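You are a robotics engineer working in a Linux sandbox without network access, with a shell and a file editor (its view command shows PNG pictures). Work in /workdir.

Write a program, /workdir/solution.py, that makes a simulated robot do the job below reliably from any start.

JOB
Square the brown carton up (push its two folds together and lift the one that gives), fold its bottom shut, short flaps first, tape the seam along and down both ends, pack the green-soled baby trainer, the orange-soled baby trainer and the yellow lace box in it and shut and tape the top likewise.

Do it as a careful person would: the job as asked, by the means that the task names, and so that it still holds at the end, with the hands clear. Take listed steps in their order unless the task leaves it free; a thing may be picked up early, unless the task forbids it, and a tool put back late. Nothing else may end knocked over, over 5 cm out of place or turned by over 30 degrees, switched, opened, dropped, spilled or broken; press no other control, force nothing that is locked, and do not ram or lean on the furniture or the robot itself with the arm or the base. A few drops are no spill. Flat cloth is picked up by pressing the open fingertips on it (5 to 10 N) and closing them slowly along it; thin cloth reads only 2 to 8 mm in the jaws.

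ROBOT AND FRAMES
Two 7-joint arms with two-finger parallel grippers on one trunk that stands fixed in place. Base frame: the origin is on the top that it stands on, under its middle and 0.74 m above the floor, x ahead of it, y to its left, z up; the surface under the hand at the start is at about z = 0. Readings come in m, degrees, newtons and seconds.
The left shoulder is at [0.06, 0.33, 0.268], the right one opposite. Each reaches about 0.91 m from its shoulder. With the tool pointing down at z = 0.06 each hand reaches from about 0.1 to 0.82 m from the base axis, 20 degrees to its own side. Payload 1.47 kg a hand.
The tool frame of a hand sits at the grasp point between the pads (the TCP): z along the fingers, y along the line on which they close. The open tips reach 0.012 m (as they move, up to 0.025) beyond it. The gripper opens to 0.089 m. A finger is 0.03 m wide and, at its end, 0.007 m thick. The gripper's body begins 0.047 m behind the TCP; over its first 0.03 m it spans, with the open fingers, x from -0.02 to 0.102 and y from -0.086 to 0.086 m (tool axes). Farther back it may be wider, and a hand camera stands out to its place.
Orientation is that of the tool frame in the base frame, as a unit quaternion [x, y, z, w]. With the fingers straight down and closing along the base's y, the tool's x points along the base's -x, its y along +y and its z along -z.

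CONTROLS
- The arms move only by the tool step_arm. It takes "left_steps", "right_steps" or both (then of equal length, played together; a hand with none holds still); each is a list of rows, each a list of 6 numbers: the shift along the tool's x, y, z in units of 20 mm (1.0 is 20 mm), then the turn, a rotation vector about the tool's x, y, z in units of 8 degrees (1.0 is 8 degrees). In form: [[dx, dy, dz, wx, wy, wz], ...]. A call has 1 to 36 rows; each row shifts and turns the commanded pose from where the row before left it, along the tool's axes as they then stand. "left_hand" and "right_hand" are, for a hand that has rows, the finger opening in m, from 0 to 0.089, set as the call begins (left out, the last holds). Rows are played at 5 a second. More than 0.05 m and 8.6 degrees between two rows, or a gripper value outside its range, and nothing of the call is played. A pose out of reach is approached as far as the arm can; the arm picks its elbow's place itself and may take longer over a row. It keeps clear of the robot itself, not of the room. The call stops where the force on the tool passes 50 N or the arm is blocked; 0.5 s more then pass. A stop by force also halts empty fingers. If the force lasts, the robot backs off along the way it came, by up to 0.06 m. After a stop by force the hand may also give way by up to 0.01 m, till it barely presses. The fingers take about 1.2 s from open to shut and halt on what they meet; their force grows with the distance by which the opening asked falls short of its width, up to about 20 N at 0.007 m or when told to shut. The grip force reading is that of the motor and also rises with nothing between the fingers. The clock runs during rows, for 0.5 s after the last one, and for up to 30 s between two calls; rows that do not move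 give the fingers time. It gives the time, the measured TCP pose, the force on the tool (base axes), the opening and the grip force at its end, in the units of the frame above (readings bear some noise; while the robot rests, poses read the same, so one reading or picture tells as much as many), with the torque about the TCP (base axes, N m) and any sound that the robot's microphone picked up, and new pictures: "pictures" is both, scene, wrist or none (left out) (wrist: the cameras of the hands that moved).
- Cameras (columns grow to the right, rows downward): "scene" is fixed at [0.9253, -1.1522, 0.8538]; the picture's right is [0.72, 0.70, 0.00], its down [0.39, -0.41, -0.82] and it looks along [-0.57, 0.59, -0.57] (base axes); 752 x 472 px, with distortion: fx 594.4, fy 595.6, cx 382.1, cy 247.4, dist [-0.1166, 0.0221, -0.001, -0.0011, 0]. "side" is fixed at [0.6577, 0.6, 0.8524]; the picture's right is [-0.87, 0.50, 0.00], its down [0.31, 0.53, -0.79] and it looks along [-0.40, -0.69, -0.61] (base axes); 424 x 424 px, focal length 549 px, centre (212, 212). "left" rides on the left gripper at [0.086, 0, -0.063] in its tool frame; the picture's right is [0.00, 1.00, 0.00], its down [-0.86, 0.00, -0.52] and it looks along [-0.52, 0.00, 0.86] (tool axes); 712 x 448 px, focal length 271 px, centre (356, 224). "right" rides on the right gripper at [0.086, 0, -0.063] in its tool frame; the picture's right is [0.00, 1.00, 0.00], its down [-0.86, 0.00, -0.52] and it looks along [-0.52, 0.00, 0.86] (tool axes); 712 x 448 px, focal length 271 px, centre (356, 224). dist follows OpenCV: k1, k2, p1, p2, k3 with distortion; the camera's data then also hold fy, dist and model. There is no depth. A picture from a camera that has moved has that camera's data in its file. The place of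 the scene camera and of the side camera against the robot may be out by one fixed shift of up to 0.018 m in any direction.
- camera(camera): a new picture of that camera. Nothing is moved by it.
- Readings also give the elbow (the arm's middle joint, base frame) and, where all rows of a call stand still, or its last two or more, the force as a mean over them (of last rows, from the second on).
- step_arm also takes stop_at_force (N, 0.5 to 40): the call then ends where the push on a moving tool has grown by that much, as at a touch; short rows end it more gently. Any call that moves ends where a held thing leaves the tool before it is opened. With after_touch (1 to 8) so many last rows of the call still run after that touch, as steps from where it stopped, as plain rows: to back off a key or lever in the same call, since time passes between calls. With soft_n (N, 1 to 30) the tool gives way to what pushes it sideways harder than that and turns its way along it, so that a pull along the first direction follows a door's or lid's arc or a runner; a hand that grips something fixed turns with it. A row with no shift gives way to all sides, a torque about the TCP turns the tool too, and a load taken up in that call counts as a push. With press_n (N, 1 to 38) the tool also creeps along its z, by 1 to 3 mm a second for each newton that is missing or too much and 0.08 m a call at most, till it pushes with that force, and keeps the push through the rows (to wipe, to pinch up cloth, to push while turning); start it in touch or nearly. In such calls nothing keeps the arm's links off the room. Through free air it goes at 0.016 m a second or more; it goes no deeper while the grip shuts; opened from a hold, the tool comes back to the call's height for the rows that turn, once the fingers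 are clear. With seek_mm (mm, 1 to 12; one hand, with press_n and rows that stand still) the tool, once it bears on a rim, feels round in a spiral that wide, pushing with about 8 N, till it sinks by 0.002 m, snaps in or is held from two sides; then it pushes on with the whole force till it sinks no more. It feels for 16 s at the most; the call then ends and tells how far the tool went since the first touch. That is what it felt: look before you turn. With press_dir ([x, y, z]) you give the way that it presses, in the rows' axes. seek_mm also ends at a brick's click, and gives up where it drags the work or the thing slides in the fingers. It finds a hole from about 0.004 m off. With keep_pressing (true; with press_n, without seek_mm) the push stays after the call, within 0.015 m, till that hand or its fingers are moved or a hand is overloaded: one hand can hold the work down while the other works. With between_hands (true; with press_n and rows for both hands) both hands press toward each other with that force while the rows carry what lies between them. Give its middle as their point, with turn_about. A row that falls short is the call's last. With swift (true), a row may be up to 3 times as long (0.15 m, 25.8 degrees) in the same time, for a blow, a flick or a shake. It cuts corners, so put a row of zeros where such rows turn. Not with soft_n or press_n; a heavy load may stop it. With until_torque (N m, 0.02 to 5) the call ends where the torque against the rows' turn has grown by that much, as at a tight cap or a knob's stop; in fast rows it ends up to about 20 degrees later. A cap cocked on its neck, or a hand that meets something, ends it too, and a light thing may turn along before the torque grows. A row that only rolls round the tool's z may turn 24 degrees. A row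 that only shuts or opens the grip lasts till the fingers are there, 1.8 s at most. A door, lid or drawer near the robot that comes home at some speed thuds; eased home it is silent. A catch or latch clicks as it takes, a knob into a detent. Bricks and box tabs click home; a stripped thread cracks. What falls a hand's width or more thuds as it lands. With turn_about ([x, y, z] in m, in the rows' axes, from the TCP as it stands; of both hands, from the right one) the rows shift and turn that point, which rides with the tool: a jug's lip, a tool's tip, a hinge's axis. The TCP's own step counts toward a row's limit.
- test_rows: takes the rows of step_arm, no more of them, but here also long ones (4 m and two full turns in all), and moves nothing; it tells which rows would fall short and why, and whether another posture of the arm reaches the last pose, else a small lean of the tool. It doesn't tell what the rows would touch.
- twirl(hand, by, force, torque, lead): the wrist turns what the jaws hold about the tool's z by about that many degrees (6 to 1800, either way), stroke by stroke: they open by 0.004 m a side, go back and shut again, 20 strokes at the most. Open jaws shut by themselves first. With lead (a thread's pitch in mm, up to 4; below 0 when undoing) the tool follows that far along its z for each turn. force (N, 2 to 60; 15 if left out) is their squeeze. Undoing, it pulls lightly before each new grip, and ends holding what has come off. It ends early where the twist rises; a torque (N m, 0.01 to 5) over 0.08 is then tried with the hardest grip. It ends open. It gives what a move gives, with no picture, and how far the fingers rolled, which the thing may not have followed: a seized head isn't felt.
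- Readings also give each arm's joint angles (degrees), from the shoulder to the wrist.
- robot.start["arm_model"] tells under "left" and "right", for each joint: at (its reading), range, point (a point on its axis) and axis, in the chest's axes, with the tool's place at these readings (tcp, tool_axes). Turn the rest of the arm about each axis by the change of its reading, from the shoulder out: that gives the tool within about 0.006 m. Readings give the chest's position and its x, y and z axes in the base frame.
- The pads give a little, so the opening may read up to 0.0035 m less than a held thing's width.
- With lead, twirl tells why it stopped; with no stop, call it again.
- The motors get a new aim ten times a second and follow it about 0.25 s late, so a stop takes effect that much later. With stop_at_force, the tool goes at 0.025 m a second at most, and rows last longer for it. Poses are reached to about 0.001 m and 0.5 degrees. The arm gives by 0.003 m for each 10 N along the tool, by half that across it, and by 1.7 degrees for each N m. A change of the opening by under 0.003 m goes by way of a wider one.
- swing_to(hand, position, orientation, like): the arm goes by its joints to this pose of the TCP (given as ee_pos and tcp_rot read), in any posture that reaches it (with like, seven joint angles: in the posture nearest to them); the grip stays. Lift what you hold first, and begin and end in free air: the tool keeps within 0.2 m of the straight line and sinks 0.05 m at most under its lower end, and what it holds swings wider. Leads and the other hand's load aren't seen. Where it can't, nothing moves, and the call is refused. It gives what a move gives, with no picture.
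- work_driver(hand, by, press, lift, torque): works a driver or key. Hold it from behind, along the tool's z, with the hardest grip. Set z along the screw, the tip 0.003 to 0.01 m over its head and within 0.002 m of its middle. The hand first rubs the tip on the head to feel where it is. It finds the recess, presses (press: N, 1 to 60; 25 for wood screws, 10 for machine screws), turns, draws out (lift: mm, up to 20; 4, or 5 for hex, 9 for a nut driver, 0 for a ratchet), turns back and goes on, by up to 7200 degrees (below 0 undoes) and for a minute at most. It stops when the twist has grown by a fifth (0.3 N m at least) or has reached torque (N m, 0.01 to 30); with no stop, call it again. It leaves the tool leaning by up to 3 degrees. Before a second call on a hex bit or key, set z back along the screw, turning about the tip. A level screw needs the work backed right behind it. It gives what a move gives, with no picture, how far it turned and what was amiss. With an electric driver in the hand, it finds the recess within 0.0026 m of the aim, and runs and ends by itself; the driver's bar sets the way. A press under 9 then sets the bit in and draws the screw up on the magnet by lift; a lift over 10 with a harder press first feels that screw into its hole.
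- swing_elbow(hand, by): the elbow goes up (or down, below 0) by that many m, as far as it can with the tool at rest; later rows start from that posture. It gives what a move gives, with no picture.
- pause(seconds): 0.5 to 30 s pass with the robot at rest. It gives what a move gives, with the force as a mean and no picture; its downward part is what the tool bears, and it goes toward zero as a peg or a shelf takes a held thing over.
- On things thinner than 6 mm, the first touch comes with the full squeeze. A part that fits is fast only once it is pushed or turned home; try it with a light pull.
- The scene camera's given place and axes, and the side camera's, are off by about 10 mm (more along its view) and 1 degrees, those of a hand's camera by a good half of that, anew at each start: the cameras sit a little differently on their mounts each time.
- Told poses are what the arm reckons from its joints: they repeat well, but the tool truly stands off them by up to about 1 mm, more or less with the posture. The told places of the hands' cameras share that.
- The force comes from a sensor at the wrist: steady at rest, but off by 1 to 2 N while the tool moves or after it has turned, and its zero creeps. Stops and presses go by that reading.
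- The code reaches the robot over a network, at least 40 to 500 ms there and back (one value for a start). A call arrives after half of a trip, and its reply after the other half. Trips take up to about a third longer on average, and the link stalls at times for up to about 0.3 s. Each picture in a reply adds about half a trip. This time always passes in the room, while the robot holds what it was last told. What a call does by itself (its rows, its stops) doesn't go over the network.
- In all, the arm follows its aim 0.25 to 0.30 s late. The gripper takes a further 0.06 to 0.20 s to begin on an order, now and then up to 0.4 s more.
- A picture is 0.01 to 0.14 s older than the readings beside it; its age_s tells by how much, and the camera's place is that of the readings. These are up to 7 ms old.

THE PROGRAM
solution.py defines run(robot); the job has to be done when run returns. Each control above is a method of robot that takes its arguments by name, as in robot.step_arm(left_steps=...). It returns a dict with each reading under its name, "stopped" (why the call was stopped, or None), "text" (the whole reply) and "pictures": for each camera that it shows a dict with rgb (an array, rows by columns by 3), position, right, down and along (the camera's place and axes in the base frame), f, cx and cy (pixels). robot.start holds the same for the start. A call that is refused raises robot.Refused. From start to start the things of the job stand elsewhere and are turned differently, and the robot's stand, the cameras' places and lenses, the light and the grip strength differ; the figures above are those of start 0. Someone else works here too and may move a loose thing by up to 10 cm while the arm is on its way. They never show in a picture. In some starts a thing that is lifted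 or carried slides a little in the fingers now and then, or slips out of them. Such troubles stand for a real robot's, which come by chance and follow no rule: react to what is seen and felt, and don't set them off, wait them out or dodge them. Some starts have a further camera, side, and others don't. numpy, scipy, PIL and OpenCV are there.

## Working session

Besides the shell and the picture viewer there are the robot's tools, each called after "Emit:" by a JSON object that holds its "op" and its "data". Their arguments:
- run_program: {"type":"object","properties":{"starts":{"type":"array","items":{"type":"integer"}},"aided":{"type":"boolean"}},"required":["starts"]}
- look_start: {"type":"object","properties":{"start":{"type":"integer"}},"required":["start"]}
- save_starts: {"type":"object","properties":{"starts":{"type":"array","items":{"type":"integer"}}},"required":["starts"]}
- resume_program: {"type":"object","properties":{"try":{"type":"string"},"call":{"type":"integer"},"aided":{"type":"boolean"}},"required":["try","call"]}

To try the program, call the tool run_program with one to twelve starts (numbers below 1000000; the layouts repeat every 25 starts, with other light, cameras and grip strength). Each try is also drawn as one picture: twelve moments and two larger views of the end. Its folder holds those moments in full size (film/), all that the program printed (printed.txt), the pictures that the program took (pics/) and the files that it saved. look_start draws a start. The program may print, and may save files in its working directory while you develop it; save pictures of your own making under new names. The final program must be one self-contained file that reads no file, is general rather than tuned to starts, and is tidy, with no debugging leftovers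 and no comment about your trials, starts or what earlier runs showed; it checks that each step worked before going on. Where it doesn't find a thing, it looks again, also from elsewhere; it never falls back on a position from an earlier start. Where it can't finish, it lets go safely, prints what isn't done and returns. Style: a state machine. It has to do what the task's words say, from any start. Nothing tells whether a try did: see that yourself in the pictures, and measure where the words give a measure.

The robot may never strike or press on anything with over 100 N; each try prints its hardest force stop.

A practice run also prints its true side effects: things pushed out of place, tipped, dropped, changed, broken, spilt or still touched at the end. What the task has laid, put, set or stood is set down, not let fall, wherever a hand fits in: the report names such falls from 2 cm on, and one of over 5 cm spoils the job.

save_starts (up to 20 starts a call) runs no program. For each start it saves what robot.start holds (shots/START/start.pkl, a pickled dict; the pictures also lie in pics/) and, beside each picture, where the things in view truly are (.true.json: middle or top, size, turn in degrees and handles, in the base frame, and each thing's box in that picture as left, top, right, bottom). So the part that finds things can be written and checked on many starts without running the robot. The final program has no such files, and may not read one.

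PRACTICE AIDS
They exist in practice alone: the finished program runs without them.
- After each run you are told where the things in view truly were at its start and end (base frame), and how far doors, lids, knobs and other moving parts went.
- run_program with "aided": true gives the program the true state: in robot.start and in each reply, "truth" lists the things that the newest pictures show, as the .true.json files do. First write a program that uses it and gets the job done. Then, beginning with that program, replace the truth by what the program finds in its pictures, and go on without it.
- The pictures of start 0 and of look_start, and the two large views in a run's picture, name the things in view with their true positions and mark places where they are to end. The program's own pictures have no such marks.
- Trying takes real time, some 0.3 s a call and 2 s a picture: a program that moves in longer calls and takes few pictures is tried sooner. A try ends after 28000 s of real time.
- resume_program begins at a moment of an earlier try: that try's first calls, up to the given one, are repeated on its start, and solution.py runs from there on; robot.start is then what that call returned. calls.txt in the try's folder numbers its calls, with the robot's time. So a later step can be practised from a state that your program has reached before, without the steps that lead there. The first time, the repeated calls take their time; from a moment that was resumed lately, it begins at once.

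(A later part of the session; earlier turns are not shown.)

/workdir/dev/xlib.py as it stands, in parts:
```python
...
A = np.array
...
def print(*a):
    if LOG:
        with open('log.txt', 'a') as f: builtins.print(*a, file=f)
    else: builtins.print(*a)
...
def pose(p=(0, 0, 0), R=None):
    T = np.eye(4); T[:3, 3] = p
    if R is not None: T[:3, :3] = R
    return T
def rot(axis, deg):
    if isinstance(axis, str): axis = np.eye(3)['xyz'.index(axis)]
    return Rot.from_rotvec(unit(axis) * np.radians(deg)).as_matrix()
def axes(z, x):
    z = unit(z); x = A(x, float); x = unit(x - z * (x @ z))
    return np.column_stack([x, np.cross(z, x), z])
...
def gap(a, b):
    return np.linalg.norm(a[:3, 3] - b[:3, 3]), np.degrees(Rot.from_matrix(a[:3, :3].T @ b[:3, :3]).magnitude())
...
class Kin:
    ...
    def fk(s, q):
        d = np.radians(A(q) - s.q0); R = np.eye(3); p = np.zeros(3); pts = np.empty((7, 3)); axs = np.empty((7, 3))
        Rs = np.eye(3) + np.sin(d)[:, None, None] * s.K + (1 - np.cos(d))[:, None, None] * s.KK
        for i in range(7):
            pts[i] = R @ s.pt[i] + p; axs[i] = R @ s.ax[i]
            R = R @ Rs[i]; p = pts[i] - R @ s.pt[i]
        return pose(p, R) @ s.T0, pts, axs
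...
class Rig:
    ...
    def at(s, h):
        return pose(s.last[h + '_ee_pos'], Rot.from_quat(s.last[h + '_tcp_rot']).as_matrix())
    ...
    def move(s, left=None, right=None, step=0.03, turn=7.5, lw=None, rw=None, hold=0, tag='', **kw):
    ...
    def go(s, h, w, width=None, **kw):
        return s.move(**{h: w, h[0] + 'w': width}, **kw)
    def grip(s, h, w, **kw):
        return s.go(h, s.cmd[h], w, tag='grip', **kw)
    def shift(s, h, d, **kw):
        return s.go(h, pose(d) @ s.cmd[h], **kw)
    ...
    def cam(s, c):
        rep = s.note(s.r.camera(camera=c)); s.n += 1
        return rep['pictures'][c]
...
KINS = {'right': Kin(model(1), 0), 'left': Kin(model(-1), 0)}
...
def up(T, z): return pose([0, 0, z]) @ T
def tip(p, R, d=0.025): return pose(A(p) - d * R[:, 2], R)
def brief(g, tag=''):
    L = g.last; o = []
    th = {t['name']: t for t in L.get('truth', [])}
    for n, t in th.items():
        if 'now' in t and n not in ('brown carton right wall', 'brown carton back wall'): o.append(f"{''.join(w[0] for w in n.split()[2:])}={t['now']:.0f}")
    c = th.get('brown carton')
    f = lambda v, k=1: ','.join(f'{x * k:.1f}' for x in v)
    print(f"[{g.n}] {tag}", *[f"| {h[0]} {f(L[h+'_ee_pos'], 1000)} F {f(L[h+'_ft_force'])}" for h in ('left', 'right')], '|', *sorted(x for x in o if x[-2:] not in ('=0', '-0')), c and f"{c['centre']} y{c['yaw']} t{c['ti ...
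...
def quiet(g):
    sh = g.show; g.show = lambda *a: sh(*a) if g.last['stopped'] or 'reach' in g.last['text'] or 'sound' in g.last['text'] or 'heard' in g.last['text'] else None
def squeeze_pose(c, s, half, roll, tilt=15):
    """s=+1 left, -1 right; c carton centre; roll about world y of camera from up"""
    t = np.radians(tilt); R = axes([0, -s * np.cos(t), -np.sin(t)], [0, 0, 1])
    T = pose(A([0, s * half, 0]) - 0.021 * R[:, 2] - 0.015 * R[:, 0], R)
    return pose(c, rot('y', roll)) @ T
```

View /workdir/tmp/m.png

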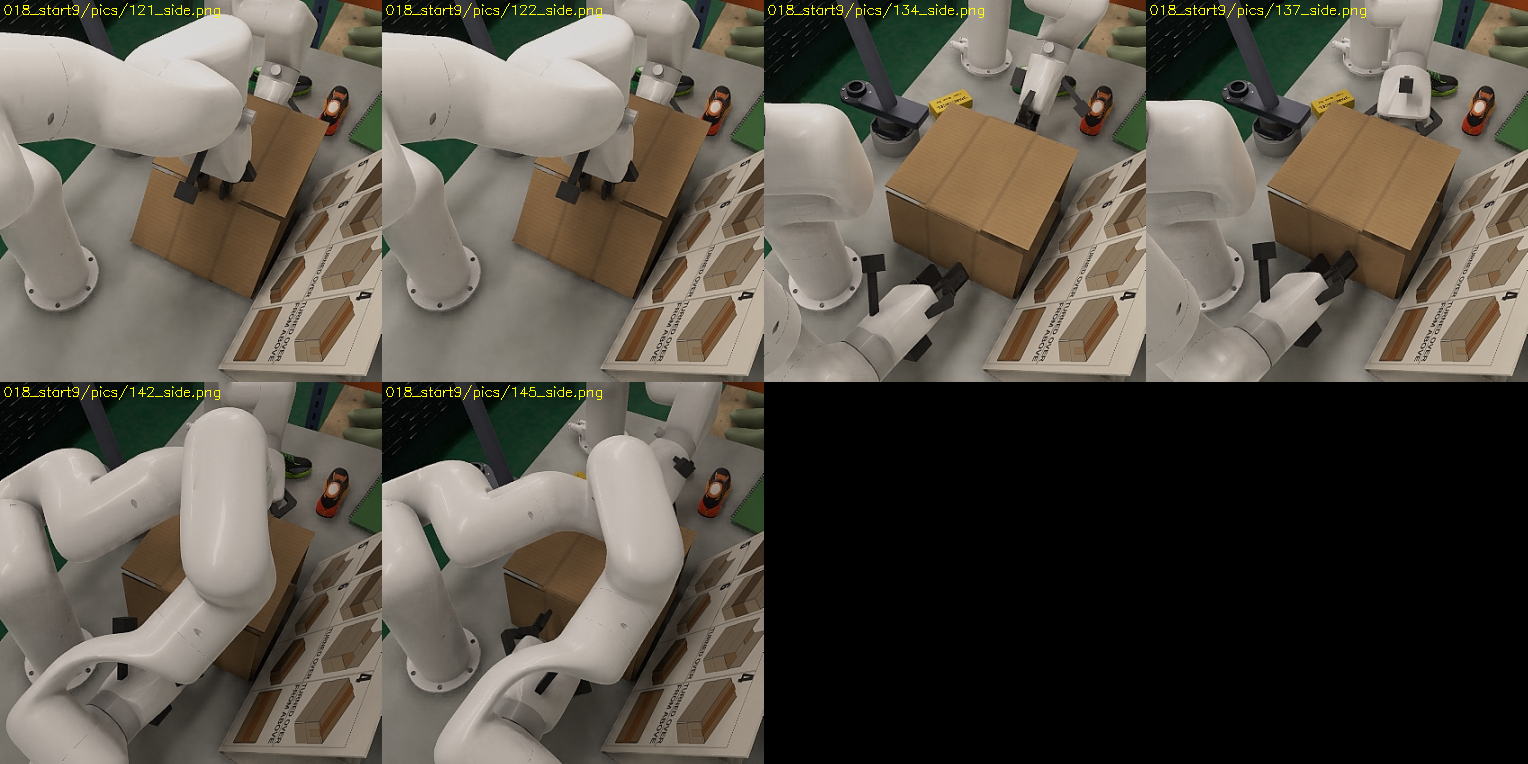

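```bash
cd /workdir
cat >> dev/xlib.py <<'EOF'
LIMITS = A([[-175, 175], [-116, 118], [-175, 175], [-3, 181], [-175, 175], [-95, 178], [-175, 175]], float)
def spin(axis, a):
    c, s = np.cos(a), np.sin(a); R = np.zeros(np.shape(a) + (3, 3)); i, j = (axis + 1) % 3, (axis + 2) % 3
    R[..., axis, axis] = 1; R[..., i, i] = R[..., j, j] = c; R[..., j, i] = s; R[..., i, j] = -s
    return R
def chain(link, r, *pts):
    out = []
    for a, b in zip(pts, pts[1:]):
        n = int(np.ceil(np.linalg.norm(A(a) - b) / (0.9 * r)))
        out += [(link, *(A(a) + (A(b) - a) * k / n), r) for k in range(n)]
    return out + [(link, *pts[-1], r)]
class Arm:
    STEP = A([[0, 0, 0], [0, 0, 0], [0, 0, 0], [.0525, 0, .293], [-.0775, 0, .3425], [0, 0, 0], [-.076, 0, .2469]])
    BALLS = A(chain(0, .052, (0, 0, -.22), (0, 0, 0)) + chain(2, .046, (0, .075, 0), (0, .072, .11), (0, 0, .15), (0, 0, .21)) + chain(3, .046, (.026, 0, .25), (.0525, 0, .293))
              + chain(4, .043, (0, -.065, 0), (-.0775, -.06, .07), (-.0775, 0, .13), (-.0775, 0, .23)) + chain(5, .038, (0, .025, -.088), (0, .05, -.0625), (0, .05, 0))
              + chain(6, .042, (0, 0, 0), (-.076, 0, .012), (-.076, 0, .09))
              + [(7, 0, y, z, r) for y, z, r in ((.015, -.115, .037), (-.015, -.115, .037), (.022, -.075, .032), (-.022, -.075, .032))]
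              + [(7, .038, 0, -.095, .024), (7, -.088, 0, -.072, .02), (7, -.06, 0, -.098, .015)])
    def __init__(s, side):
        s.side = side; s.S = A([.06, .33 * side, .268]); s.sign = A([-side, 1] * 3 + [-side], float)
        s.link = s.BALLS[:, 0].astype(int); s.c = s.BALLS[:, 1:4] * [1, -side, 1]; s.r = s.BALLS[:, 4]
        s.pairs = np.nonzero((s.link[:, None] <= 2) & (s.link[None] >= 5) | (s.link[:, None] == 0) & (s.link[None] >= 3) | (s.link[:, None] == 2) & (s.link[None] == 4) & (s.c[None, :, 2] > .15) | (s.link[:, None] == 4) & (s.link[None] == 7))
    def frames(s, Q):
        Q = np.radians(np.atleast_2d(Q)) * s.sign; R = [np.tile(np.eye(3), (len(Q), 1, 1))]; P = [np.tile(s.S, (len(Q), 1))]
        for i in range(7):
            P.append(P[-1] + R[-1] @ s.STEP[i]); R.append(R[-1] @ spin(1 if i % 2 else 2, Q[:, i]))
        return np.stack(R, 1), np.stack(P, 1)
    def tool(s, q):
        R, P = s.frames(q); return pose(P[0, 7], R[0, 7] * [-1, -1, 1])
    def balls(s, Q):
        R, P = s.frames(Q); return P[:, s.link] + np.einsum('nkij,kj->nki', R[:, s.link], s.c)
    def own(s, B):
        i, j = s.pairs; return (np.linalg.norm(B[:, i] - B[:, j], axis=2) - s.r[i] - s.r[j]).min(1)
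    def solve(s, T, rolls=np.arange(-174, 175, 3.0)):
        q7 = np.radians(np.tile(rolls, 2)) * s.sign[6]
        R6 = (T[:3, :3] * [-1, -1, 1]) @ spin(2, -q7); d = T[:3, 3] - R6 @ s.STEP[6] - s.S
        a, b = s.STEP[3], s.STEP[4]
        with np.errstate(invalid='ignore'):
            q4 = np.arctan2(a[0], a[2]) - np.arctan2(b[0], b[2]) + np.arccos(((d * d).sum(1) - a @ a - b @ b) / (2 * np.sqrt((a @ a) * (b @ b))))
            e = spin(1, -q4) @ a + b; m = np.einsum('nji,nj->ni', R6, d)
            q5 = np.arcsin(-m[:, 1] / e[:, 0])
        q5[len(rolls):] = np.pi - q5[len(rolls):]
        q6 = np.arctan2(e[:, 0] * np.cos(q5), e[:, 2]) - np.arctan2(m[:, 0], m[:, 2])
        R3 = R6 @ spin(1, -q6) @ spin(2, -q5) @ spin(1, -q4)
        Q = np.column_stack([np.arctan2(R3[:, 1, 2], R3[:, 0, 2]), np.arccos(np.clip(R3[:, 2, 2], -1, 1)), np.arctan2(R3[:, 2, 1], -R3[:, 2, 0]), q4, q5, q6, q7])
        Q = np.vstack([Q, Q * [1, -1, 1, 1, 1, 1, 1] + [np.pi, 0, np.pi, 0, 0, 0, 0]])
        Q = (np.degrees(Q) * s.sign + 178) % 360 - 178
        return Q[((Q > LIMITS[:, 0]) & (Q < LIMITS[:, 1])).all(1)]
ARMS = {'left': Arm(1), 'right': Arm(-1)}
def room(B, r, xf=0.33):
    x, y, z = B[..., 0], B[..., 1], B[..., 2]
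    leaf = np.maximum(np.maximum((xf + 0.506 * z - x) * 0.892, z - 0.265), np.abs(y + 0.17) - 0.26)
    d = np.minimum(np.minimum(z - 0.02, 0.62 - x), np.minimum(leaf, np.hypot(x, y) - 0.03))
    return (d - r).min(-1)
def options(h, T, xf=0.33):
    a = ARMS[h]; Q = a.solve(T)
    if not len(Q): return Q, Q[:, 0], Q[:, 0], Q[:, 0]
    B = a.balls(Q); k = a.link > 0
    return Q, a.own(B), room(B[:, k], a.r[k], xf), np.minimum(Q - LIMITS[:, 0], LIMITS[:, 1] - Q).min(1)
def best(h, T, near=None, xf=0.33):
    Q, o, w, m = options(h, T, xf)
    if not len(Q): return None
    c = np.maximum(0, 0.03 - o) ** 2 * 4000 + np.maximum(0, 0.04 - w) ** 2 * 2000 + np.maximum(0, 25 - m) ** 2 / 200 + (Q[:, 2] / 150) ** 2 + (Q[:, 4] / 150) ** 2
    if near is not None: c = c + ((Q - near) ** 2).sum(1) / 3000
    i = c.argmin(); return Q[i].round(0), round(o[i], 3), round(w[i], 3)
def swing(g, h, T, near=None):
    q = best(h, T, near); g.swing(h, T, q[0]); print('   swing', h, *q, 'off', np.abs(g.q(h) - q[0]).max().round(0))
def clamp_pose(c, s, half, roll, tilt=5):
    t = np.radians(tilt); R = axes([0, -s * np.sin(t), -np.cos(t)], [0, s, 0])
    return pose(c, rot('y', roll)) @ pose(A([0, s * half, 0]) - 0.022 * R[:, 2] + 0.015 * R[:, 0], R)
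EOF
cat > /tmp/t.py <<'EOF'
import sys; sys.path.insert(0,'/workdir')
from vt import *
for h,q in (('left',[16.2,-4.6,24.3,175.3,146,59.3,-174]),('right',[48.2,69.7,-76.8,160.1,75.5,141.9,128.2]),('left',[31.5,0.7,9.6,165.1,117.1,37.1,-71.5]),('right',[-56.6,-14.7,-22.3,170.6,-14.1,23.7,-78.3]),('left',[115.6,-43.4,-82.9,159.8,127.8,-4.6,-103.1])):
    a=ARMS[h]; T=a.tool(q); print(gap(T,KINS[h].fk(q)[0]), a.own(a.balls(q)), np.abs(a.solve(T,A([q[6]]))-q).max(1).min())
for x in (0.18,0.22):
  for tilt in (4,12):
    print(x,tilt)
    for r in range(-45,61,15): print(r,*best('right',clamp_pose([x,0,0.13],-1,0.114,r,tilt)))
EOF
python3 /tmp/t.py
```

```text
(np.float64(1.1443916996305594e-16), np.float64(2.0770874940516204e-15)) [0.0436] 4.440892098500626e-13
(np.float64(3.925231146709438e-17), np.float64(1.570359390291662e-15)) [0.0608] 9.947598300641403e-14
(np.float64(3.480531475248531e-16), np.float64(2.4125952236446615e-15)) [0.0801] 3.984368390774762e-12
(np.float64(2.0206364052201326e-16), np.float64(1.5698481486111518e-15)) [0.0667] 4.618527782440651e-14
(np.float64(7.473417450352271e-17), np.float64(1.22076364220325e-14)) [0.0931] 4.263256414560601e-14
0.18 4
-45 [   6.  -94.   65.  161. -127.  -58.  -66.] 0.025 0.051
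-30 [  -4.  -76.   56.  160. -129.  -57.  -78.] 0.029 0.083
-15 [ -22.  -69.   55.  158. -124.  -68.  -96.] 0.029 0.07
0 [-12. -93.  55. 164.  61. 102.  93.] 0.042 0.044
15 [ 24. -40.  21. 161.  28.  69. 117.] 0.083 0.135
30 [ 46. -23.  -8. 154.  19.  72. 120.] 0.105 0.133
45 [ 37.  -8.  -6. 145.  25.  82. 111.] 0.12 0.071
60 [ 42.   7. -15. 137.  28.  93. 105.] 0.133 0.011
0.18 12
-45 [ 95.  -7.  32. 168. 126. -51.  78.] 0.047 0.067
-30 [ 70. -27.  31. 162. 149. -37.  30.] 0.056 0.038
-15 [116. -33. -25. 160. 138. -46.  30.] 0.069 0.068
0 [ -36.  -52.   56.  158. -122.  -70. -111.] 0.041 0.095
15 [-32. -86.  56. 160.  64. 114.  78.] 0.05 0.042
30 [ 31. -28.   1. 159.  28.  71. 111.] 0.096 0.133
45 [ 40. -12. -14. 150.  28.  79. 108.] 0.113 0.073
60 [ 51.   4. -28. 141.  32.  91. 102.] 0.126 0.015
0.22 4
-45 [   2.  -78.   64.  161. -133.  -43.  -66.] 0.025 0.069
-30 [ -16.  -75.   55.  161. -122.  -57.  -93.] 0.039 0.078
-15 [ -36.  -70.   58.  156. -119.  -71. -108.] 0.051 0.043
0 [-25. -91.  58. 159.  64. 102.  84.] 0.05 0.05
15 [ 40. -30.  -0. 157.  14.  62. 123.] 0.098 0.123
30 [ 33. -16.  -0. 148.  20.  73. 114.] 0.117 0.097
45 [  0.  -2.  28. 138.  24.  85. 108.] 0.131 0.035
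60 [ 29.  12.  -5. 129.  26.  95. 105.] 0.132 -0.025
0.22 12
-45 [ 70. -14.  46. 171. 121. -43.  72.] 0.03 0.048
-30 [ 74. -25.  18. 163. 139. -35.  30.] 0.076 0.058
-15 [124. -39. -41. 159. 127. -51.  30.] 0.094 0.093
0 [-24. -92.  55. 165.  68. 102.  81.] 0.038 0.068
15 [ 15. -36.  20. 161.  33.  65. 105.] 0.084 0.122
30 [ 40. -20. -11. 152.  23.  69. 111.] 0.108 0.098
45 [ 33.  -5. -10. 143.  28.  81. 105.] 0.124 0.037
60 [ 30.  10.  -9. 133.  30.  93. 102.] 0.134 -0.021
```

```bash
cd /workdir && cat >> dev/xlib.py <<'EOF'
def track(h, path, xf=0.33, show=True):
    st = []
    for T in path:
        Q, o, w, m = options(h, T, xf)
        if not len(Q): print('no ik'); return None
        c = np.maximum(0, 0.06 - o) ** 2 * 4000 + np.maximum(0, 0.03 - w) ** 2 * 2000 + np.maximum(0, 25 - m) ** 2 / 200 + (Q[:, 2] / 200) ** 2 + (Q[:, 4] / 200) ** 2
        if st:
            D = ((Q[:, None] - st[-1][0][None]) ** 2).sum(2) / 500 + st[-1][1]; st.append((Q, c + D.min(1), D.argmin(1), o, w, m))
        else: st.append((Q, c, None, o, w, m))
    i = st[-1][1].argmin(); out = []
    for Q, c, b, o, w, m in st[::-1]:
        out.append(np.r_[Q[i], o[i], w[i], m[i]]); i = b[i] if b is not None else 0
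    out = A(out[::-1])
    if show: print(h[0], *[out[k, :7].round().astype(int) for k in (0, len(out) // 2, -1)], out[:, 7:].min(0).round(3), 'jump', np.abs(np.diff(out[:, :7], axis=0)).max().round())
    return out[:, :7]
EOF
cat > /tmp/t.py <<'EOF'
import sys; sys.path.insert(0,'/workdir')
from vt import *
def sq(c,s,half,roll,tau=15): return squeeze_pose(c,s,half,roll,tau*np.cos(np.radians(roll)))
for x in (0.19,0.22,0.25):
  for y in (0.1,0.05,0,-0.05,-0.1):
    print(x,y,end=' ') if 0 else builtins.print(x,y,end=' ')
    track('right',[sq([x,y,np.interp(r,[135,270,315],[0.125,0.125,0.06])],-1,0.114,r) for r in range(135,316,10)])
EOF
python3 /tmp/t.py
```

```text
0.19 0.1 r [  98  -83 -113  172  140    9 -117] [ 107  -94 -106  155  145  -15  -27] [  98  -96 -131  160  120    1   63] [ 0.016 -0.006  8.904] jump 15.0
0.19 0.05 r [  77  -88 -119  172  143  -13 -129] [  96  -94 -110  155  152  -25  -39] [  76 -102 -134  159  120  -22   57] [-0.005 -0.006  9.161] jump 15.0
0.19 0 r [  61  -90 -119  170  144  -31 -132] [  84  -94 -110  155  153  -37  -42] [  59 -106 -134  158  122  -41   54] [-0.003 -0.013  9.573] jump 15.0
0.19 -0.05 r [ 69  88 -77 175  65 167 -84] [ 70  71 -84 164  68 150  24] [ 35  52 -51 167  81 120 108] [ 0.005 -0.006  3.529] jump 18.0
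0.19 -0.1 r [  50   89  -75  165   48  158 -102] [ 55  79 -81 156  53 152   6] [ 46  91 -59 158  74 156  90] [-0.01  -0.006 15.435] jump 15.0
0.22 0.1 r [101 -71 -99 173 124  16 -84] [103 -64 -94 170  71  20  63] [ 103  -91 -124  160  108    5   84] [ 0.041 -0.006  8.265] jump 24.0
0.22 0.05 r [  81  -92 -111  169  136  -13 -114] [  99  -95 -107  150  154  -27  -39] [  81 -104 -129  155  125  -21   57] [ 0.024 -0.006  9.321] jump 15.0
0.22 0 r [  65  -98 -112  167  137  -32 -117] [  89  -95 -108  149  155  -38  -42] [  67 -107 -129  153  126  -37   54] [ 0.027 -0.013  8.841] jump 15.0
0.22 -0.05 r [ 70  69 -86 175  76 150 -60] [ 68  63 -84 161  72 144  33] [ 38  51 -53 164  84 121 114] [ 0.034 -0.006  3.961] jump 15.0
0.22 -0.1 r [ 50  73 -82 166  59 149 -78] [ 53  61 -81 155  60 140  24] [ 37  70 -60 157  76 137 105] [ 0.017 -0.006 14.647] jump 15.0
0.25 0.1 r [102 -64 -95 170 116  21 -69] [105 -60 -96 165  70  25  66] [ 105  -89 -120  158  102    5   96] [ 0.067 -0.006 10.504] jump 24.0
0.25 0.05 r [ 78 -61 -90 180  79  22 -36] [ 92 -42 -95 167  64  45  69] [ 104  -62 -122  166   79   28  123] [ 0.041 -0.006  0.513] jump 15.0
0.25 0 r [  72  -99 -109  162  140  -30 -117] [  94  -96 -106  143  157  -39  -42] [  73 -108 -124  148  130  -35   54] [ 0.056 -0.027  7.668] jump 18.0
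0.25 -0.05 r [ 70  62 -88 173  82 144 -51] [ 66  59 -83 157  75 141  39] [ 34  44 -50 161  85 114 120] [ 0.057 -0.006  6.961] jump 15.0
0.25 -0.1 r [ 52  60 -85 164  66 140 -63] [ 51  54 -80 152  64 135  33] [ 33  59 -58 155  78 127 114] [ 0.046 -0.006 15.893] jump 12.0
```

```bash
cd /workdir && cat > /tmp/t.py <<'EOF'
import sys; sys.path.insert(0,'/workdir')
from vt import *
def path(xc,yc,yaw,side,n=19):
    out=[]
    for a in np.linspace(0,180,n):
        R=rot('y',-side*a); cs=A([[sx*.079,0,z] for sx in(-1,1) for z in(-.087,.087)])@R.T
        C=pose([xc,yc,-cs[:,2].min()+0.003],rot('z',yaw)@R)
        out.append(C@tip([side*.077,.075,-.087+.04],axes([0,-1,-.22],[0,0,1])))
    return out
for xc in (0.19,0.23):
  for yc in (-0.1,-0.15,-0.2):
    for yaw in (0,20):
      for side in(-1,1):
        builtins.print(xc,yc,yaw,side,end=' '); track('left',path(xc,yc,yaw,side))
EOF
python3 /tmp/t.py
```

```text
0.19 -0.1 0 -1 l [ 110   26  -33  179  167  100 -171] [113 -70 -97 172  92  21 -96] [ 118  -75 -118  157   79   37   -9] [ 0.019 -0.012  0.015] jump 33.0
0.19 -0.1 0 1 l [ 119  -96 -118  141  150   -6   93] [ 105  -94 -115  163  143   13   12] [ 123  -80 -135  171   89   39  -42] [ 0.021 -0.012  5.059] jump 12.0
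0.19 -0.1 20 -1 l [-140   96  -49  154 -151   11  -81] [-132   96  -45  174 -137   31    3] [-172   91  -31  169 -102   60   72] [-0.01  -0.017  0.335] jump 15.0
0.19 -0.1 20 1 l [ 104  -95 -137  160  144   20   84] [ 116  -82 -135  180  131   59    9] [ 153  -96 -151  167  105   78  -81] [-0.015 -0.016  0.093] jump 18.0
0.19 -0.15 0 -1 l [ 116   25  -34  171  172   91 -168] [ 133  -54  -98  165  112   39 -105] [ 137  -67 -120  151   96   49  -18] [ 0.058 -0.012  2.965] jump 15.0
0.19 -0.15 0 1 l [ 131  -94 -115  139  144    3  105] [ 123  -88 -111  160  145   28   18] [ 130  -96 -131  162  104   32  -57] [ 0.067 -0.012 13.997] jump 15.0
0.19 -0.15 20 -1 l [-153   97  -56  148 -154   17  -87] [-149  100  -55  167 -146   41    3] [-165  105  -39  162 -110   45   78] [ 0.03  -0.033  9.729] jump 15.0
0.19 -0.15 20 1 l [146 114 -47 159  35 -91  99] [146  72 -44 168  46 -83 -27] [ 160   84  -35  151   69  -81 -123] [ 0.047 -0.061  4.041] jump 21.0
0.19 -0.2 0 -1 l [ 15  86  43 155 -32 -82 -69] [  6  59  40 156 -58 -71  51] [-28 101  48 139 -82 -43 132] [ 0.049 -0.033 12.555] jump 18.0
0.19 -0.2 0 1 l [ 143  -90 -113  134  144   11  111] [ 141  -76 -107  156  147   43   30] [ 152  -88 -125  156  116   50  -57] [ 0.088 -0.012 19.164] jump 12.0
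0.19 -0.2 20 -1 l [-162  102  -60  140 -162   18  -81] [-161  102  -62  159 -152   44    3] [-170  112  -48  154 -118   41   81] [ 0.078 -0.039  5.108] jump 15.0
0.19 -0.2 20 1 l [144 109 -53 153  28 -86  93] [152  75 -52 161  42 -71 -27] [ 163   90  -43  144   66  -70 -123] [ 0.062 -0.061  6.656] jump 18.0
0.23 -0.1 0 -1 l [ 104   29  -42  175  153  101 -171] [112 -68 -97 169  81  23 -84] [ 117  -81 -116  152   71   32    0] [ 0.039 -0.012  3.341] jump 22.0
0.23 -0.1 0 1 l [ 121  -98 -113  135  144  -11  102] [ 109  -91 -107  159  137   12   27] [ 103  -97 -133  170   70   14  -24] [ 0.044 -0.012  9.065] jump 19.0
0.23 -0.1 20 -1 l [-143  100  -44  157 -152   18  -75] [-157   84  -50  178 -135   58   -9] [-172  106  -27  165 -102   55   84] [-0.011 -0.012  0.067] jump 15.0
0.23 -0.1 20 1 l [ 106  -95 -130  155  148   17   87] [ 105  -91 -131  175  137   43    3] [ 140  -93 -146  167  106   66  -75] [ 0.018 -0.012  1.519] jump 12.0
0.23 -0.15 0 -1 l [ 119   31  -45  169  165   95 -162] [ 129  -72  -99  159  101   20 -102] [ 125  -91 -112  147   79   23   -9] [ 0.064 -0.012  9.45 ] jump 16.0
0.23 -0.15 0 1 l [ 132  -96 -111  132  142   -3  108] [ 124  -84 -106  156  141   26   30] [ 126  -96 -126  160  101   27  -48] [ 0.083 -0.012 17.053] jump 12.0
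0.23 -0.15 20 -1 l [-157  100  -52  151 -155   24  -81] [-160  100  -53  168 -144   53    3] [-171  114  -36  158 -112   48   87] [ 0.032 -0.012  1.751] jump 15.0
0.23 -0.15 20 1 l [ 124  -91 -125  153  149   31   96] [ 125  -96 -126  169  144   58    0] [ 159  -92 -136  161  120   79  -75] [ 0.055 -0.012  9.087] jump 15.0
0.23 -0.2 0 -1 l [ 111   28  -37  161  165   86 -165] [ 150  -40 -106  154  115   50  -96] [ 141  -80 -114  140   97   37  -18] [ 0.083 -0.012 10.   ] jump 16.0
0.23 -0.2 0 1 l [-36  88  70 130 133   7 126] [-43  83  74 150 147  32  27] [-38  95  59 153 113  36 -54] [ 0.051 -0.012 20.241] jump 15.0
0.23 -0.2 20 -1 l [   3  -82  119  146 -150   35 -111] [   8  -99  117  160 -151   56    0] [ -18  -93  128  155 -126   71   72] [ 0.031 -0.012  7.762] jump 18.0
0.23 -0.2 20 1 l [ 135  -95 -122  148  154   37   93] [ 143  -95 -118  163  151   70    3] [ 166  -98 -129  153  126   77  -78] [ 0.082 -0.012  8.05 ] jump 15.0
```

```bash
cd /workdir && cat > /tmp/t.py <<'EOF'
import sys; sys.path.insert(0,'/workdir')
from vt import *
def path(xc,yc,yaw,side,n=19):
    out=[]
    for a in np.linspace(0,180,n):
        R=rot('y',-side*a); cs=A([[sx*.079,0,z] for sx in(-1,1) for z in(-.087,.087)])@R.T
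        C=pose([xc,yc,-cs[:,2].min()+0.003],rot('z',yaw)@R)
        out.append(C@tip([side*.077,-.075,-.087+.04],axes([0,1,-.22],[0,0,1])))
    return out
for h,ycs in (('left',(0.08,0)),('right',(-0.15,-0.22))):
  for yc in ycs:
    for yaw in (0,15):
      for side in(-1,1):
        builtins.print(yc,yaw,side,end=' '); track(h,path(0.21,yc,yaw,side))
EOF
python3 /tmp/t.py
```

```text
0.08 0 -1 l [ 95  63 -17  74   1 121 165] [ 88  64 -21  62   1 146  72] [ 89  88 -43  43 -18 146 -57] [ 0.034 -0.012 10.   ] jump 18.0
0.08 0 1 l [  44   88   66   53  -67  150 -174] [  77   58    4   70  -36  138 -114] [ 93  73 -14  58  -9 151 -21] [ 0.016 -0.012  1.   ] jump 18.0
0.08 15 -1 no ik
0.08 15 1 l [  42   82   47   48  -46  143 -174] [  78   64  -13   60  -23  141 -120] [ 86  91 -36  28   8 168 -30] [ 0.01  -0.033  1.   ] jump 15.0
0 0 -1 no ik
0 0 1 no ik
0 15 -1 no ik
0 15 1 no ik
-0.15 0 -1 r [ -15  -99 -136  164  -62  115  -99] [  18  -98 -120  163  -31   99    0] [  52  -85 -125  153   -7   68   63] [-0.035 -0.012 11.911] jump 15.0
-0.15 0 1 r [ 40  63 -65 148  78 130 165] [ 42  67 -80 160  62 152  63] [ 19  68 -52 156  43 131 -54] [-0.029 -0.012 10.   ] jump 18.0
-0.15 15 -1 r [-154   93   54  157  -48   95 -102] [-130   90   69  154  -19   92   -9] [-100   77   59  142    8   73   54] [ 0.013 -0.032 20.169] jump 12.0
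-0.15 15 1 r [ 32  47 -51 139  69 112 174] [ 23  20 -57 154  58 112  93] [ -6  37 -33 151  35 112 -18] [ 0.018 -0.039  1.   ] jump 15.0
-0.22 0 -1 r [   2  -93 -123  155  -48  106 -105] [  31  -73 -109  154  -13   98  -24] [  63  -65 -125  143   13   82   45] [-0.005 -0.012 21.768] jump 9.0
-0.22 0 1 r [ 30  75 -68 138  70 139 156] [ 19  47 -74 151  52 133  72] [-15  46 -45 149  29 115 -30] [-0.004 -0.012 19.   ] jump 12.0
-0.22 15 -1 r [ -97   31   35  152    5   77 -162] [-26  18 -16 142  23 110 -87] [-27  38  -8 128  44 116   6] [ 0.043 -0.015 13.   ] jump 14.0
-0.22 15 1 r [ 29  60 -60 131  64 125 165] [ -3  22 -43 145  47 113  93] [-40  34 -15 143  22 110  -6] [ 0.041 -0.025 10.   ] jump 12.0
```

```bash
cd /workdir && sed -n 88,96p runs/018_start9/calls.txt; cat >> dev/xlib.py <<'EOF'
def tumble(g, pivot_x, yc, pin, plan, y2=None, squeeze=0.0035):
    def P(s, half, th, roll, px, lift, y=yc, tilt=22):
        return clamp_pose(A([px, y, lift]) + rot('y', th) @ [-pin[0], 0, pin[1]], s, half, roll, tilt)
    both = lambda f: dict(left=f(1), right=f(-1))
    for h, s in (('left', 1), ('right', -1)):
        T = up(P(s, 0.14, 0, 10, pivot_x, 0), 0.04)
        if gap(g.cmd[h], T)[1] > 30: g.grip(h, 0); swing(g, h, T)
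        else: g.go(h, T)
    g.move(**both(lambda s: P(s, 0.128, 0, 10, pivot_x, 0)))
    g.move(**both(lambda s: P(s, 0.105, 0, 10, pivot_x, 0)), step=0.002, stop_at_force=4); brief(g, 'touch')
    half = (g.at('left')[1, 3] - P(1, 0, 0, 10, 0, 0)[1, 3] - g.at('right')[1, 3] + P(-1, 0, 0, 10, 0, 0)[1, 3]) / 2; print(half); half -= squeeze
    g.move(**both(lambda s: P(s, half, 0, 10, pivot_x, 0)), hold=2); brief(g, 'squeeze')
    cur = A([0, 10, pivot_x, 0, yc])
    for nxt in plan:
        nxt = A(nxt); way = [cur + (nxt - cur) * k / 6 for k in range(1, 7)]; cur = nxt
        g.move(**both(lambda s: [P(s, half, *w) for w in way]), step=0.01, turn=4); brief(g, nxt)
        if nxt[3] > 0: g.cam('side')
    print(g.q('left'), g.q('right'))
    for k in range(2): g.move(**both(lambda s: P(s, 0.14, *cur)), step=0.003)
    brief(g, 'free'); g.cam('side')
EOF
cat > dev/e11.py <<'EOF'
def run(robot):
    g = Rig(robot); quiet(g); g.cam('side')
    g.shift('left', [0.03, 0, 0.15])
    tumble(g, 0.248 + 0.121, -0.104, (0.092, 0.137), [(3, 13, 0.369, 0.004, -0.104), (40, 50, 0.25, 0.004, -0.02), (42, 50, 0.25, -0.001, -0.02), (65, 20, 0.25, -0.001, -0.02), (65, 20, 0.25, 0.008, -0.02), (65, 20, 0.18, 0.008, -0.02), (67, 20, 0.18, 0, -0.02), (90, 15, 0.14, 0, -0.02)])
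EOF
./mk e11
```

```text
88 210.8 s camera
89 211.2 s camera
90 211.7 s camera
91 216.2 s step_arm
92 237.0 s pause
93 238.6 s step_arm
94 239.8 s step_arm
95 243.9 s step_arm
96 245.6 s step_arm
```

Emit:
{"op": "resume_program", "data": {"try": "018_start9", "call": 94, "aided": true}}

```text
start 9: the program ran to its end; ended at 280 s after 23 calls; force stops 0; side effects: pk carton front bottom is still touched; picture: runs/019_start9/film.png
truly, at the start (base frame, m): brown carton middle [0.239, -0.058, 0.002], turned -88.0 degrees; green-soled baby trainer middle [0.224, 0.294, 0.029], turned -66.0 degrees; brown carton inside top [0.199, -0.059, 0.079], turned -88.0 degrees; orange-soled baby trainer middle [0.247, 0.154, 0.029], turned 67.0 degrees; yellow lace box middle [0.06, 0.138, 0.013], turned -124.0 degrees; leaflet middle [0.474, -0.144, 0.133], turned -93.0 degrees; notebook middle [0.501, 0.295, 0.007], turned -10.0 degrees; brown carton back top flap middle [0.327, -0.206, 0.011], turned to 0.0 degrees (shut 90.0, open 0.0); brown carton front top flap middle [0.322, -0.056, 0.002], turned to 0.0 degrees (shut 90.0, open 0.0); brown carton left top flap middle [0.318, -0.021, 0.008], turned to 0.0 degrees (shut 90.0, open 0.0); brown carton right top flap middle [0.324, -0.241, 0.004], turned to -0.0 degrees (shut 90.0, open 0.0); brown carton back wall middle [0.243, -0.208, 0.011], turned to 178.0 degrees (shut 90.0, open 0.0); brown carton left wall middle [0.238, -0.023, 0.008], turned to 2.0 degrees (shut 90.0, open 0.0); brown carton right wall middle [0.244, -0.243, 0.004], turned to 2.0 degrees (shut 90.0, open 0.0); brown carton back bottom flap middle [0.159, -0.21, 0.011], turned to 0.0 degrees (shut 90.0, open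 0.0); brown carton front bottom flap middle [0.155, -0.061, 0.002], turned to 0.0 degrees (shut 90.0, open 0.0)
truly, at the end (base frame, m): brown carton middle [0.152, -0.013, 0.024], turned -91.0 degrees; green-soled baby trainer middle [0.224, 0.294, 0.029], turned -66.0 degrees; orange-soled baby trainer middle [0.359, 0.269, 0.029], turned 1.0 degrees; brown carton right top flap middle [0.245, -0.132, 0.082], turned to 1.4 degrees (shut 90.0, open 0.0); brown carton left top flap middle [0.248, 0.089, 0.082], turned to 1.5 degrees (shut 90.0, open 0.0); brown carton left wall middle [0.169, 0.091, 0.099], turned to 84.6 degrees (shut 90.0, open 0.0); brown carton right wall middle [0.167, -0.132, 0.099], turned to 84.6 degrees (shut 90.0, open 0.0); brown carton back top flap middle [0.266, -0.029, 0.156], turned to 0.0 degrees (shut 90.0, open 0.0); leaflet middle [0.474, -0.144, 0.133], turned -93.0 degrees; brown carton front top flap middle [0.235, -0.014, 0.008], turned to 2.3 degrees (shut 90.0, open 0.0); brown carton back wall middle [0.184, -0.028, 0.174], turned to 95.4 degrees (shut 90.0, open 0.0); brown carton left bottom flap middle [0.091, 0.092, 0.115], turned to 0.0 degrees (shut 90.0, open 0.0); brown carton right bottom flap middle [0.088, -0.131, 0.115], turned to 0.7 degrees (shut 90.0, open 0.0); brown carton back bottom flap middle [0.102, -0.027, 0.191], turned to -0.9 degrees (shut 90.0, open 0.0); brown carton front bottom flap middle [0.071, -0.012, 0.042], turned to 2.3 degrees (shut 90.0, open 0.0); notebook middle [0.501, 0.295, 0.007], turned -10.0 degrees
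truly, parts that move: brown carton back top flap turns from 90 (shut) to 0 (open) degrees: 0 at the start, 0 to 0 on the way, 0 at the end; brown carton front top flap turns from 90 (shut) to 0 (open) degrees: 0 at the start, 0 to 8.2 on the way, 2.3 at the end; brown carton left top flap turns from 90 (shut) to 0 (open) degrees: 0 at the start, 0 to 1.8 on the way, 1.5 at the end; brown carton right top flap turns from 90 (shut) to 0 (open) degrees: -0 at the start, -0 to 2.8 on the way, 1.4 at the end; brown carton back wall turns from 90 (shut) to 0 (open) degrees: 178 at the start, 45 to 178 on the way, 95.4 at the end; brown carton left wall turns from 90 (shut) to 0 (open) degrees: 2 at the start, 2 to 135 on the way, 84.6 at the end; brown carton right wall turns from 90 (shut) to 0 (open) degrees: 2 at the start, 2 to 135 on the way, 84.6 at the end; brown carton back bottom flap turns from 90 (shut) to 0 (open) degrees: 0 at the start, -1.1 to 0 on the way, -0.9 at the end
```

```bash
cd /workdir && ./last 0.9 4 side
```

```text
runs/019_start9
   swing left [ 56. -27. -17. 152.  21.  48. 120.] 0.108 0.099 off 1.0
[7]  t=252.3 | l p=[0.2791 0.0327 0.1512] F=[0.1, 1.1, -0.1] M=[-0.12, 0.01, 0.01] w=0.0 g=16.1 | r p=[ 0.2799 -0.241   0.152 ] F=[0.2, -0.8, -0.1] M=[0.03, -0.01, -0.03] w=0.0303 g=0.0 STOP:stopped in row 9 (right hand): the forc
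[7] touch | l 279.1,32.7,151.2 F 0.1,1.1,-0.1 | r 279.9,-241.0,152.0 F 0.2,-0.8,-0.1 | bbf=-1 ftf=1 lw=93 rbf=1 [0.248, -0.11, 0.002] y-91.0 t0 STOP
0.11470089712634814
[8] squeeze | l 279.6,32.3,151.3 F -0.9,8.2,1.2 | r 280.1,-240.1,151.8 F 0.2,-8.2,1.0 | bbf=-1 ftf=1 lw=93 rbf=1 rtf=2 [0.249, -0.11, 0.002] y-91.0 t0 
[9] [ 3.    13.     0.369  0.004 -0.104] | l 287.6,32.0,158.2 F -0.2,8.0,-0.6 | r 288.0,-240.3,159.7 F 0.1,-8.1,-0.7 | bbf=-1 ftf=1 lw=88 rbf=1 rtf=2 [0.249, -0.099, 0.011] y-91.0 t3 
[11] [40.    50.     0.25   0.004 -0.02 ] | l 279.9,116.3,177.8 F -0.3,9.9,-0.4 | r 278.8,-156.2,177.1 F 0.0,-9.8,-1.0 | bbf=-1 ftf=1 lw=87 rbf=1 rtf=2 [0.161, -0.012, 0.081] y-91.0 t39 
[13] [42.    50.     0.25  -0.001 -0.02 ] | l 284.9,116.3,172.2 F -0.7,7.5,1.8 | r 284.1,-156.2,171.4 F -0.1,-8.7,-0.6 | bbf=-1 ftf=4 lw=86 rbf=1 rtf=2 [0.165, -0.011, 0.077] y-91.0 t40 
[14] [65.    20.     0.25  -0.001 -0.02 ] | l 341.3,115.9,156.1 F 0.5,8.2,3.3 | r 340.0,-156.0,153.9 F 0.2,-8.3,-1.1 | bbf=-1 ftf=8 lw=84 rbf=1 rtf=2 [0.209, -0.011, 0.107] y-88.0 t62 
[15] [65.    20.     0.25   0.008 -0.02 ] | l 341.1,116.0,162.5 F -1.0,7.2,0.4 | r 340.7,-156.1,162.7 F -0.1,-7.6,-1.0 | bbf=-1 ftf=3 lw=83 rbf=1 rtf=2 [0.211, -0.01, 0.109] y-88.0 t60 
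[17] [65.    20.     0.18   0.008 -0.02 ] | l 272.5,115.8,166.7 F 0.7,10.2,5.3 | r 270.4,-156.1,163.9 F -0.4,-10.8,-0.8 | bbf=-1 ftf=7 lw=86 rbf=1 rtf=2 [0.161, -0.013, 0.071] y-90.0 t39 
[19] [67.   20.    0.18  0.   -0.02] | l 277.8,115.9,156.7 F 0.9,11.5,7.4 | r 277.1,-156.3,156.3 F 0.0,-13.2,7.3 | bbf=-1 ftf=8 lw=86 rbf=1 rtf=2 [0.164, -0.013, 0.074] y-90.0 t41 
[20] [90.   15.    0.14  0.   -0.02] | l 283.3,115.5,109.3 F 0.9,8.3,5.3 | r 282.9,-155.1,109.3 F 0.8,-9.4,4.6 | bbf=-1 ftf=8 ltf=2 lw=85 rbf=1 rtf=3 [0.17, -0.013, 0.081] y-90.0 t46 
[ 55.3 -20.  -27.  159.3  26.3  43.  103.1] [ 89.1 -64.9 -77.2 159.8 -43.9  57.  150. ]
[22] free | l 280.8,142.2,107.2 F -0.1,0.3,-0.1 | r 280.6,-181.9,106.7 F -0.5,-1.0,-0.1 | bbf=-1 fbf=2 ftf=2 ltf=2 lw=85 rbf=1 rtf=1 [0.152, -0.013, 0.024] y-91.0 t12 
```

View /workdir/tmp/m.png

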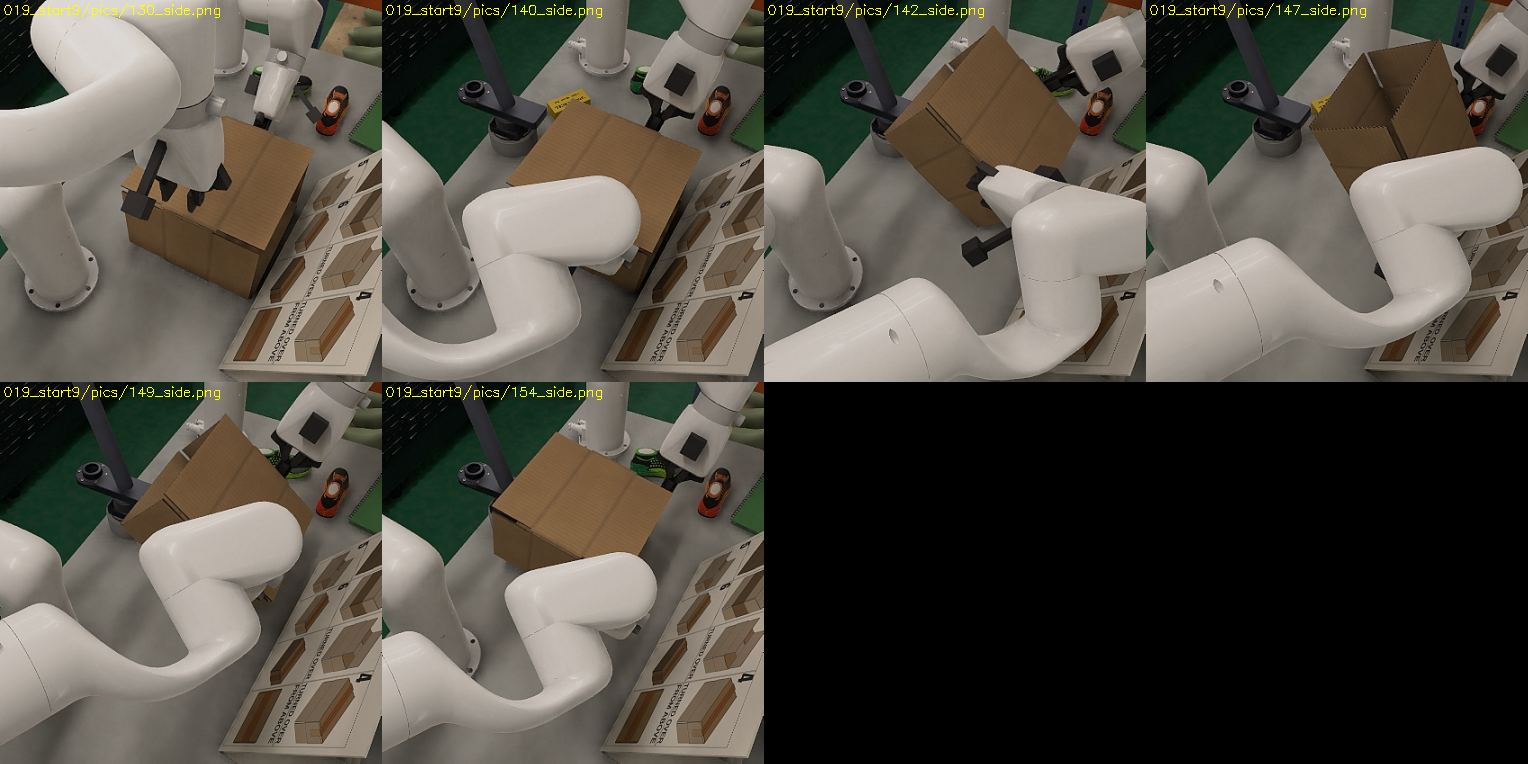

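```bash
cd /workdir && sed -i 's/        else: g.go(h, T)$/        else: g.go(h, T, 0)/; s/        if nxt\[3\] > 0: g.cam(.side.)/        pass/' dev/xlib.py && cat > dev/e11.py <<'EOF'
def run(robot):
    g = Rig(robot); quiet(g); g.cam('side')
    g.shift('left', [0.03, 0, 0.15])
    y = -0.02
    tumble(g, 0.248 + 0.121, -0.104, (0.095, 0.135), [(3, 13, 0.369, 0.01, -0.104), (40, 50, 0.25, 0.01, y), (42, 50, 0.25, 0, y), (65, 10, 0.25, 0, y), (65, 10, 0.25, 0.025, y), (85, 30, 0.14, 0.02, y), (87, 30, 0.14, 0.002, y), (90, 30, 0.14, 0, y)])
EOF
./mk e11
```

```text
(no output)
```

Emit:
{"op": "resume_program", "data": {"try": "018_start9", "call": 94, "aided": true}}

```text
start 9: the program ran to its end; ended at 278 s after 19 calls; force stops 0; side effects: none; picture: runs/020_start9/film.png
truly, at the start (base frame, m): brown carton middle [0.239, -0.058, 0.002], turned -88.0 degrees; green-soled baby trainer middle [0.224, 0.294, 0.029], turned -66.0 degrees; brown carton inside top [0.199, -0.059, 0.079], turned -88.0 degrees; orange-soled baby trainer middle [0.247, 0.154, 0.029], turned 67.0 degrees; yellow lace box middle [0.06, 0.138, 0.013], turned -124.0 degrees; leaflet middle [0.474, -0.144, 0.133], turned -93.0 degrees; notebook middle [0.501, 0.295, 0.007], turned -10.0 degrees; brown carton back top flap middle [0.327, -0.206, 0.011], turned to 0.0 degrees (shut 90.0, open 0.0); brown carton front top flap middle [0.322, -0.056, 0.002], turned to 0.0 degrees (shut 90.0, open 0.0); brown carton left top flap middle [0.318, -0.021, 0.008], turned to 0.0 degrees (shut 90.0, open 0.0); brown carton right top flap middle [0.324, -0.241, 0.004], turned to -0.0 degrees (shut 90.0, open 0.0); brown carton back wall middle [0.243, -0.208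, 0.011], turned to 178.0 degrees (shut 90.0, open 0.0); brown carton left wall middle [0.238, -0.023, 0.008], turned to 2.0 degrees (shut 90.0, open 0.0); brown carton right wall middle [0.244, -0.243, 0.004], turned to 2.0 degrees (shut 90.0, open 0.0); brown carton back bottom flap middle [0.159, -0.21, 0.011], turned to 0.0 degrees (shut 90.0, open 0.0); brown carton front bottom flap middle [0.155, -0.061, 0.002], turned to 0.0 degrees (shut 90.0, open 0.0)
truly, at the end (base frame, m): brown carton middle [0.245, -0.016, 0.002], turned -91.0 degrees; green-soled baby trainer middle [0.224, 0.294, 0.029], turned -66.0 degrees; brown carton inside top [0.206, -0.016, 0.079], turned -91.0 degrees; orange-soled baby trainer middle [0.359, 0.269, 0.029], turned 1.0 degrees; yellow lace box middle [0.06, 0.138, 0.013], turned -124.0 degrees; brown carton left wall middle [0.247, 0.093, 0.079], turned to 88.2 degrees (shut 90.0, open 0.0); brown carton right wall middle [0.243, -0.13, 0.079], turned to 88.2 degrees (shut 90.0, open 0.0); brown carton right top flap middle [0.323, -0.132, 0.078], turned to -0.0 degrees (shut 90.0, open 0.0); brown carton left top flap middle [0.327, 0.092, 0.079], turned to 0.0 degrees (shut 90.0, open 0.0); brown carton left bottom flap middle [0.167, 0.095, 0.079], turned to 0.0 degrees (shut 90.0, open 0.0); brown carton right bottom flap middle [0.163, -0.129, 0.078], turned to 0.8 degrees (shut 90.0, open 0.0); brown carton back wall middle [0.245, -0.021, 0.155], turned to 91.8 degrees (shut 90.0, open 0.0); brown carton back top flap middle [0.329, -0.022, 0.155], turned to 0.0 degrees (shut 90.0, open 0.0); brown carton front top flap middle [0.329, -0.018, 0.003], turned to 1.3 degrees (shut 90.0, open 0.0); brown carton back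 bottom flap middle [0.161, -0.019, 0.156], turned to -1.1 degrees (shut 90.0, open 0.0); brown carton front bottom flap middle [0.161, -0.015, 0.002], turned to 0.2 degrees (shut 90.0, open 0.0)
truly, parts that move: brown carton back top flap turns from 90 (shut) to 0 (open) degrees: 0 at the start, 0 to 0 on the way, 0 at the end; brown carton front top flap turns from 90 (shut) to 0 (open) degrees: 0 at the start, 0 to 1.9 on the way, 1.3 at the end; brown carton left top flap turns from 90 (shut) to 0 (open) degrees: 0 at the start, 0 to 0 on the way, 0 at the end; brown carton right top flap turns from 90 (shut) to 0 (open) degrees: -0 at the start, -0 to -0 on the way, -0 at the end; brown carton back wall turns from 90 (shut) to 0 (open) degrees: 178 at the start, 87 to 178 on the way, 91.8 at the end; brown carton left wall turns from 90 (shut) to 0 (open) degrees: 2 at the start, 2 to 93 on the way, 88.2 at the end; brown carton right wall turns from 90 (shut) to 0 (open) degrees: 2 at the start, 2 to 93 on the way, 88.2 at the end; brown carton back bottom flap turns from 90 (shut) to 0 (open) degrees: 0 at the start, -1.1 to 0 on the way, -1.1 at the end
```

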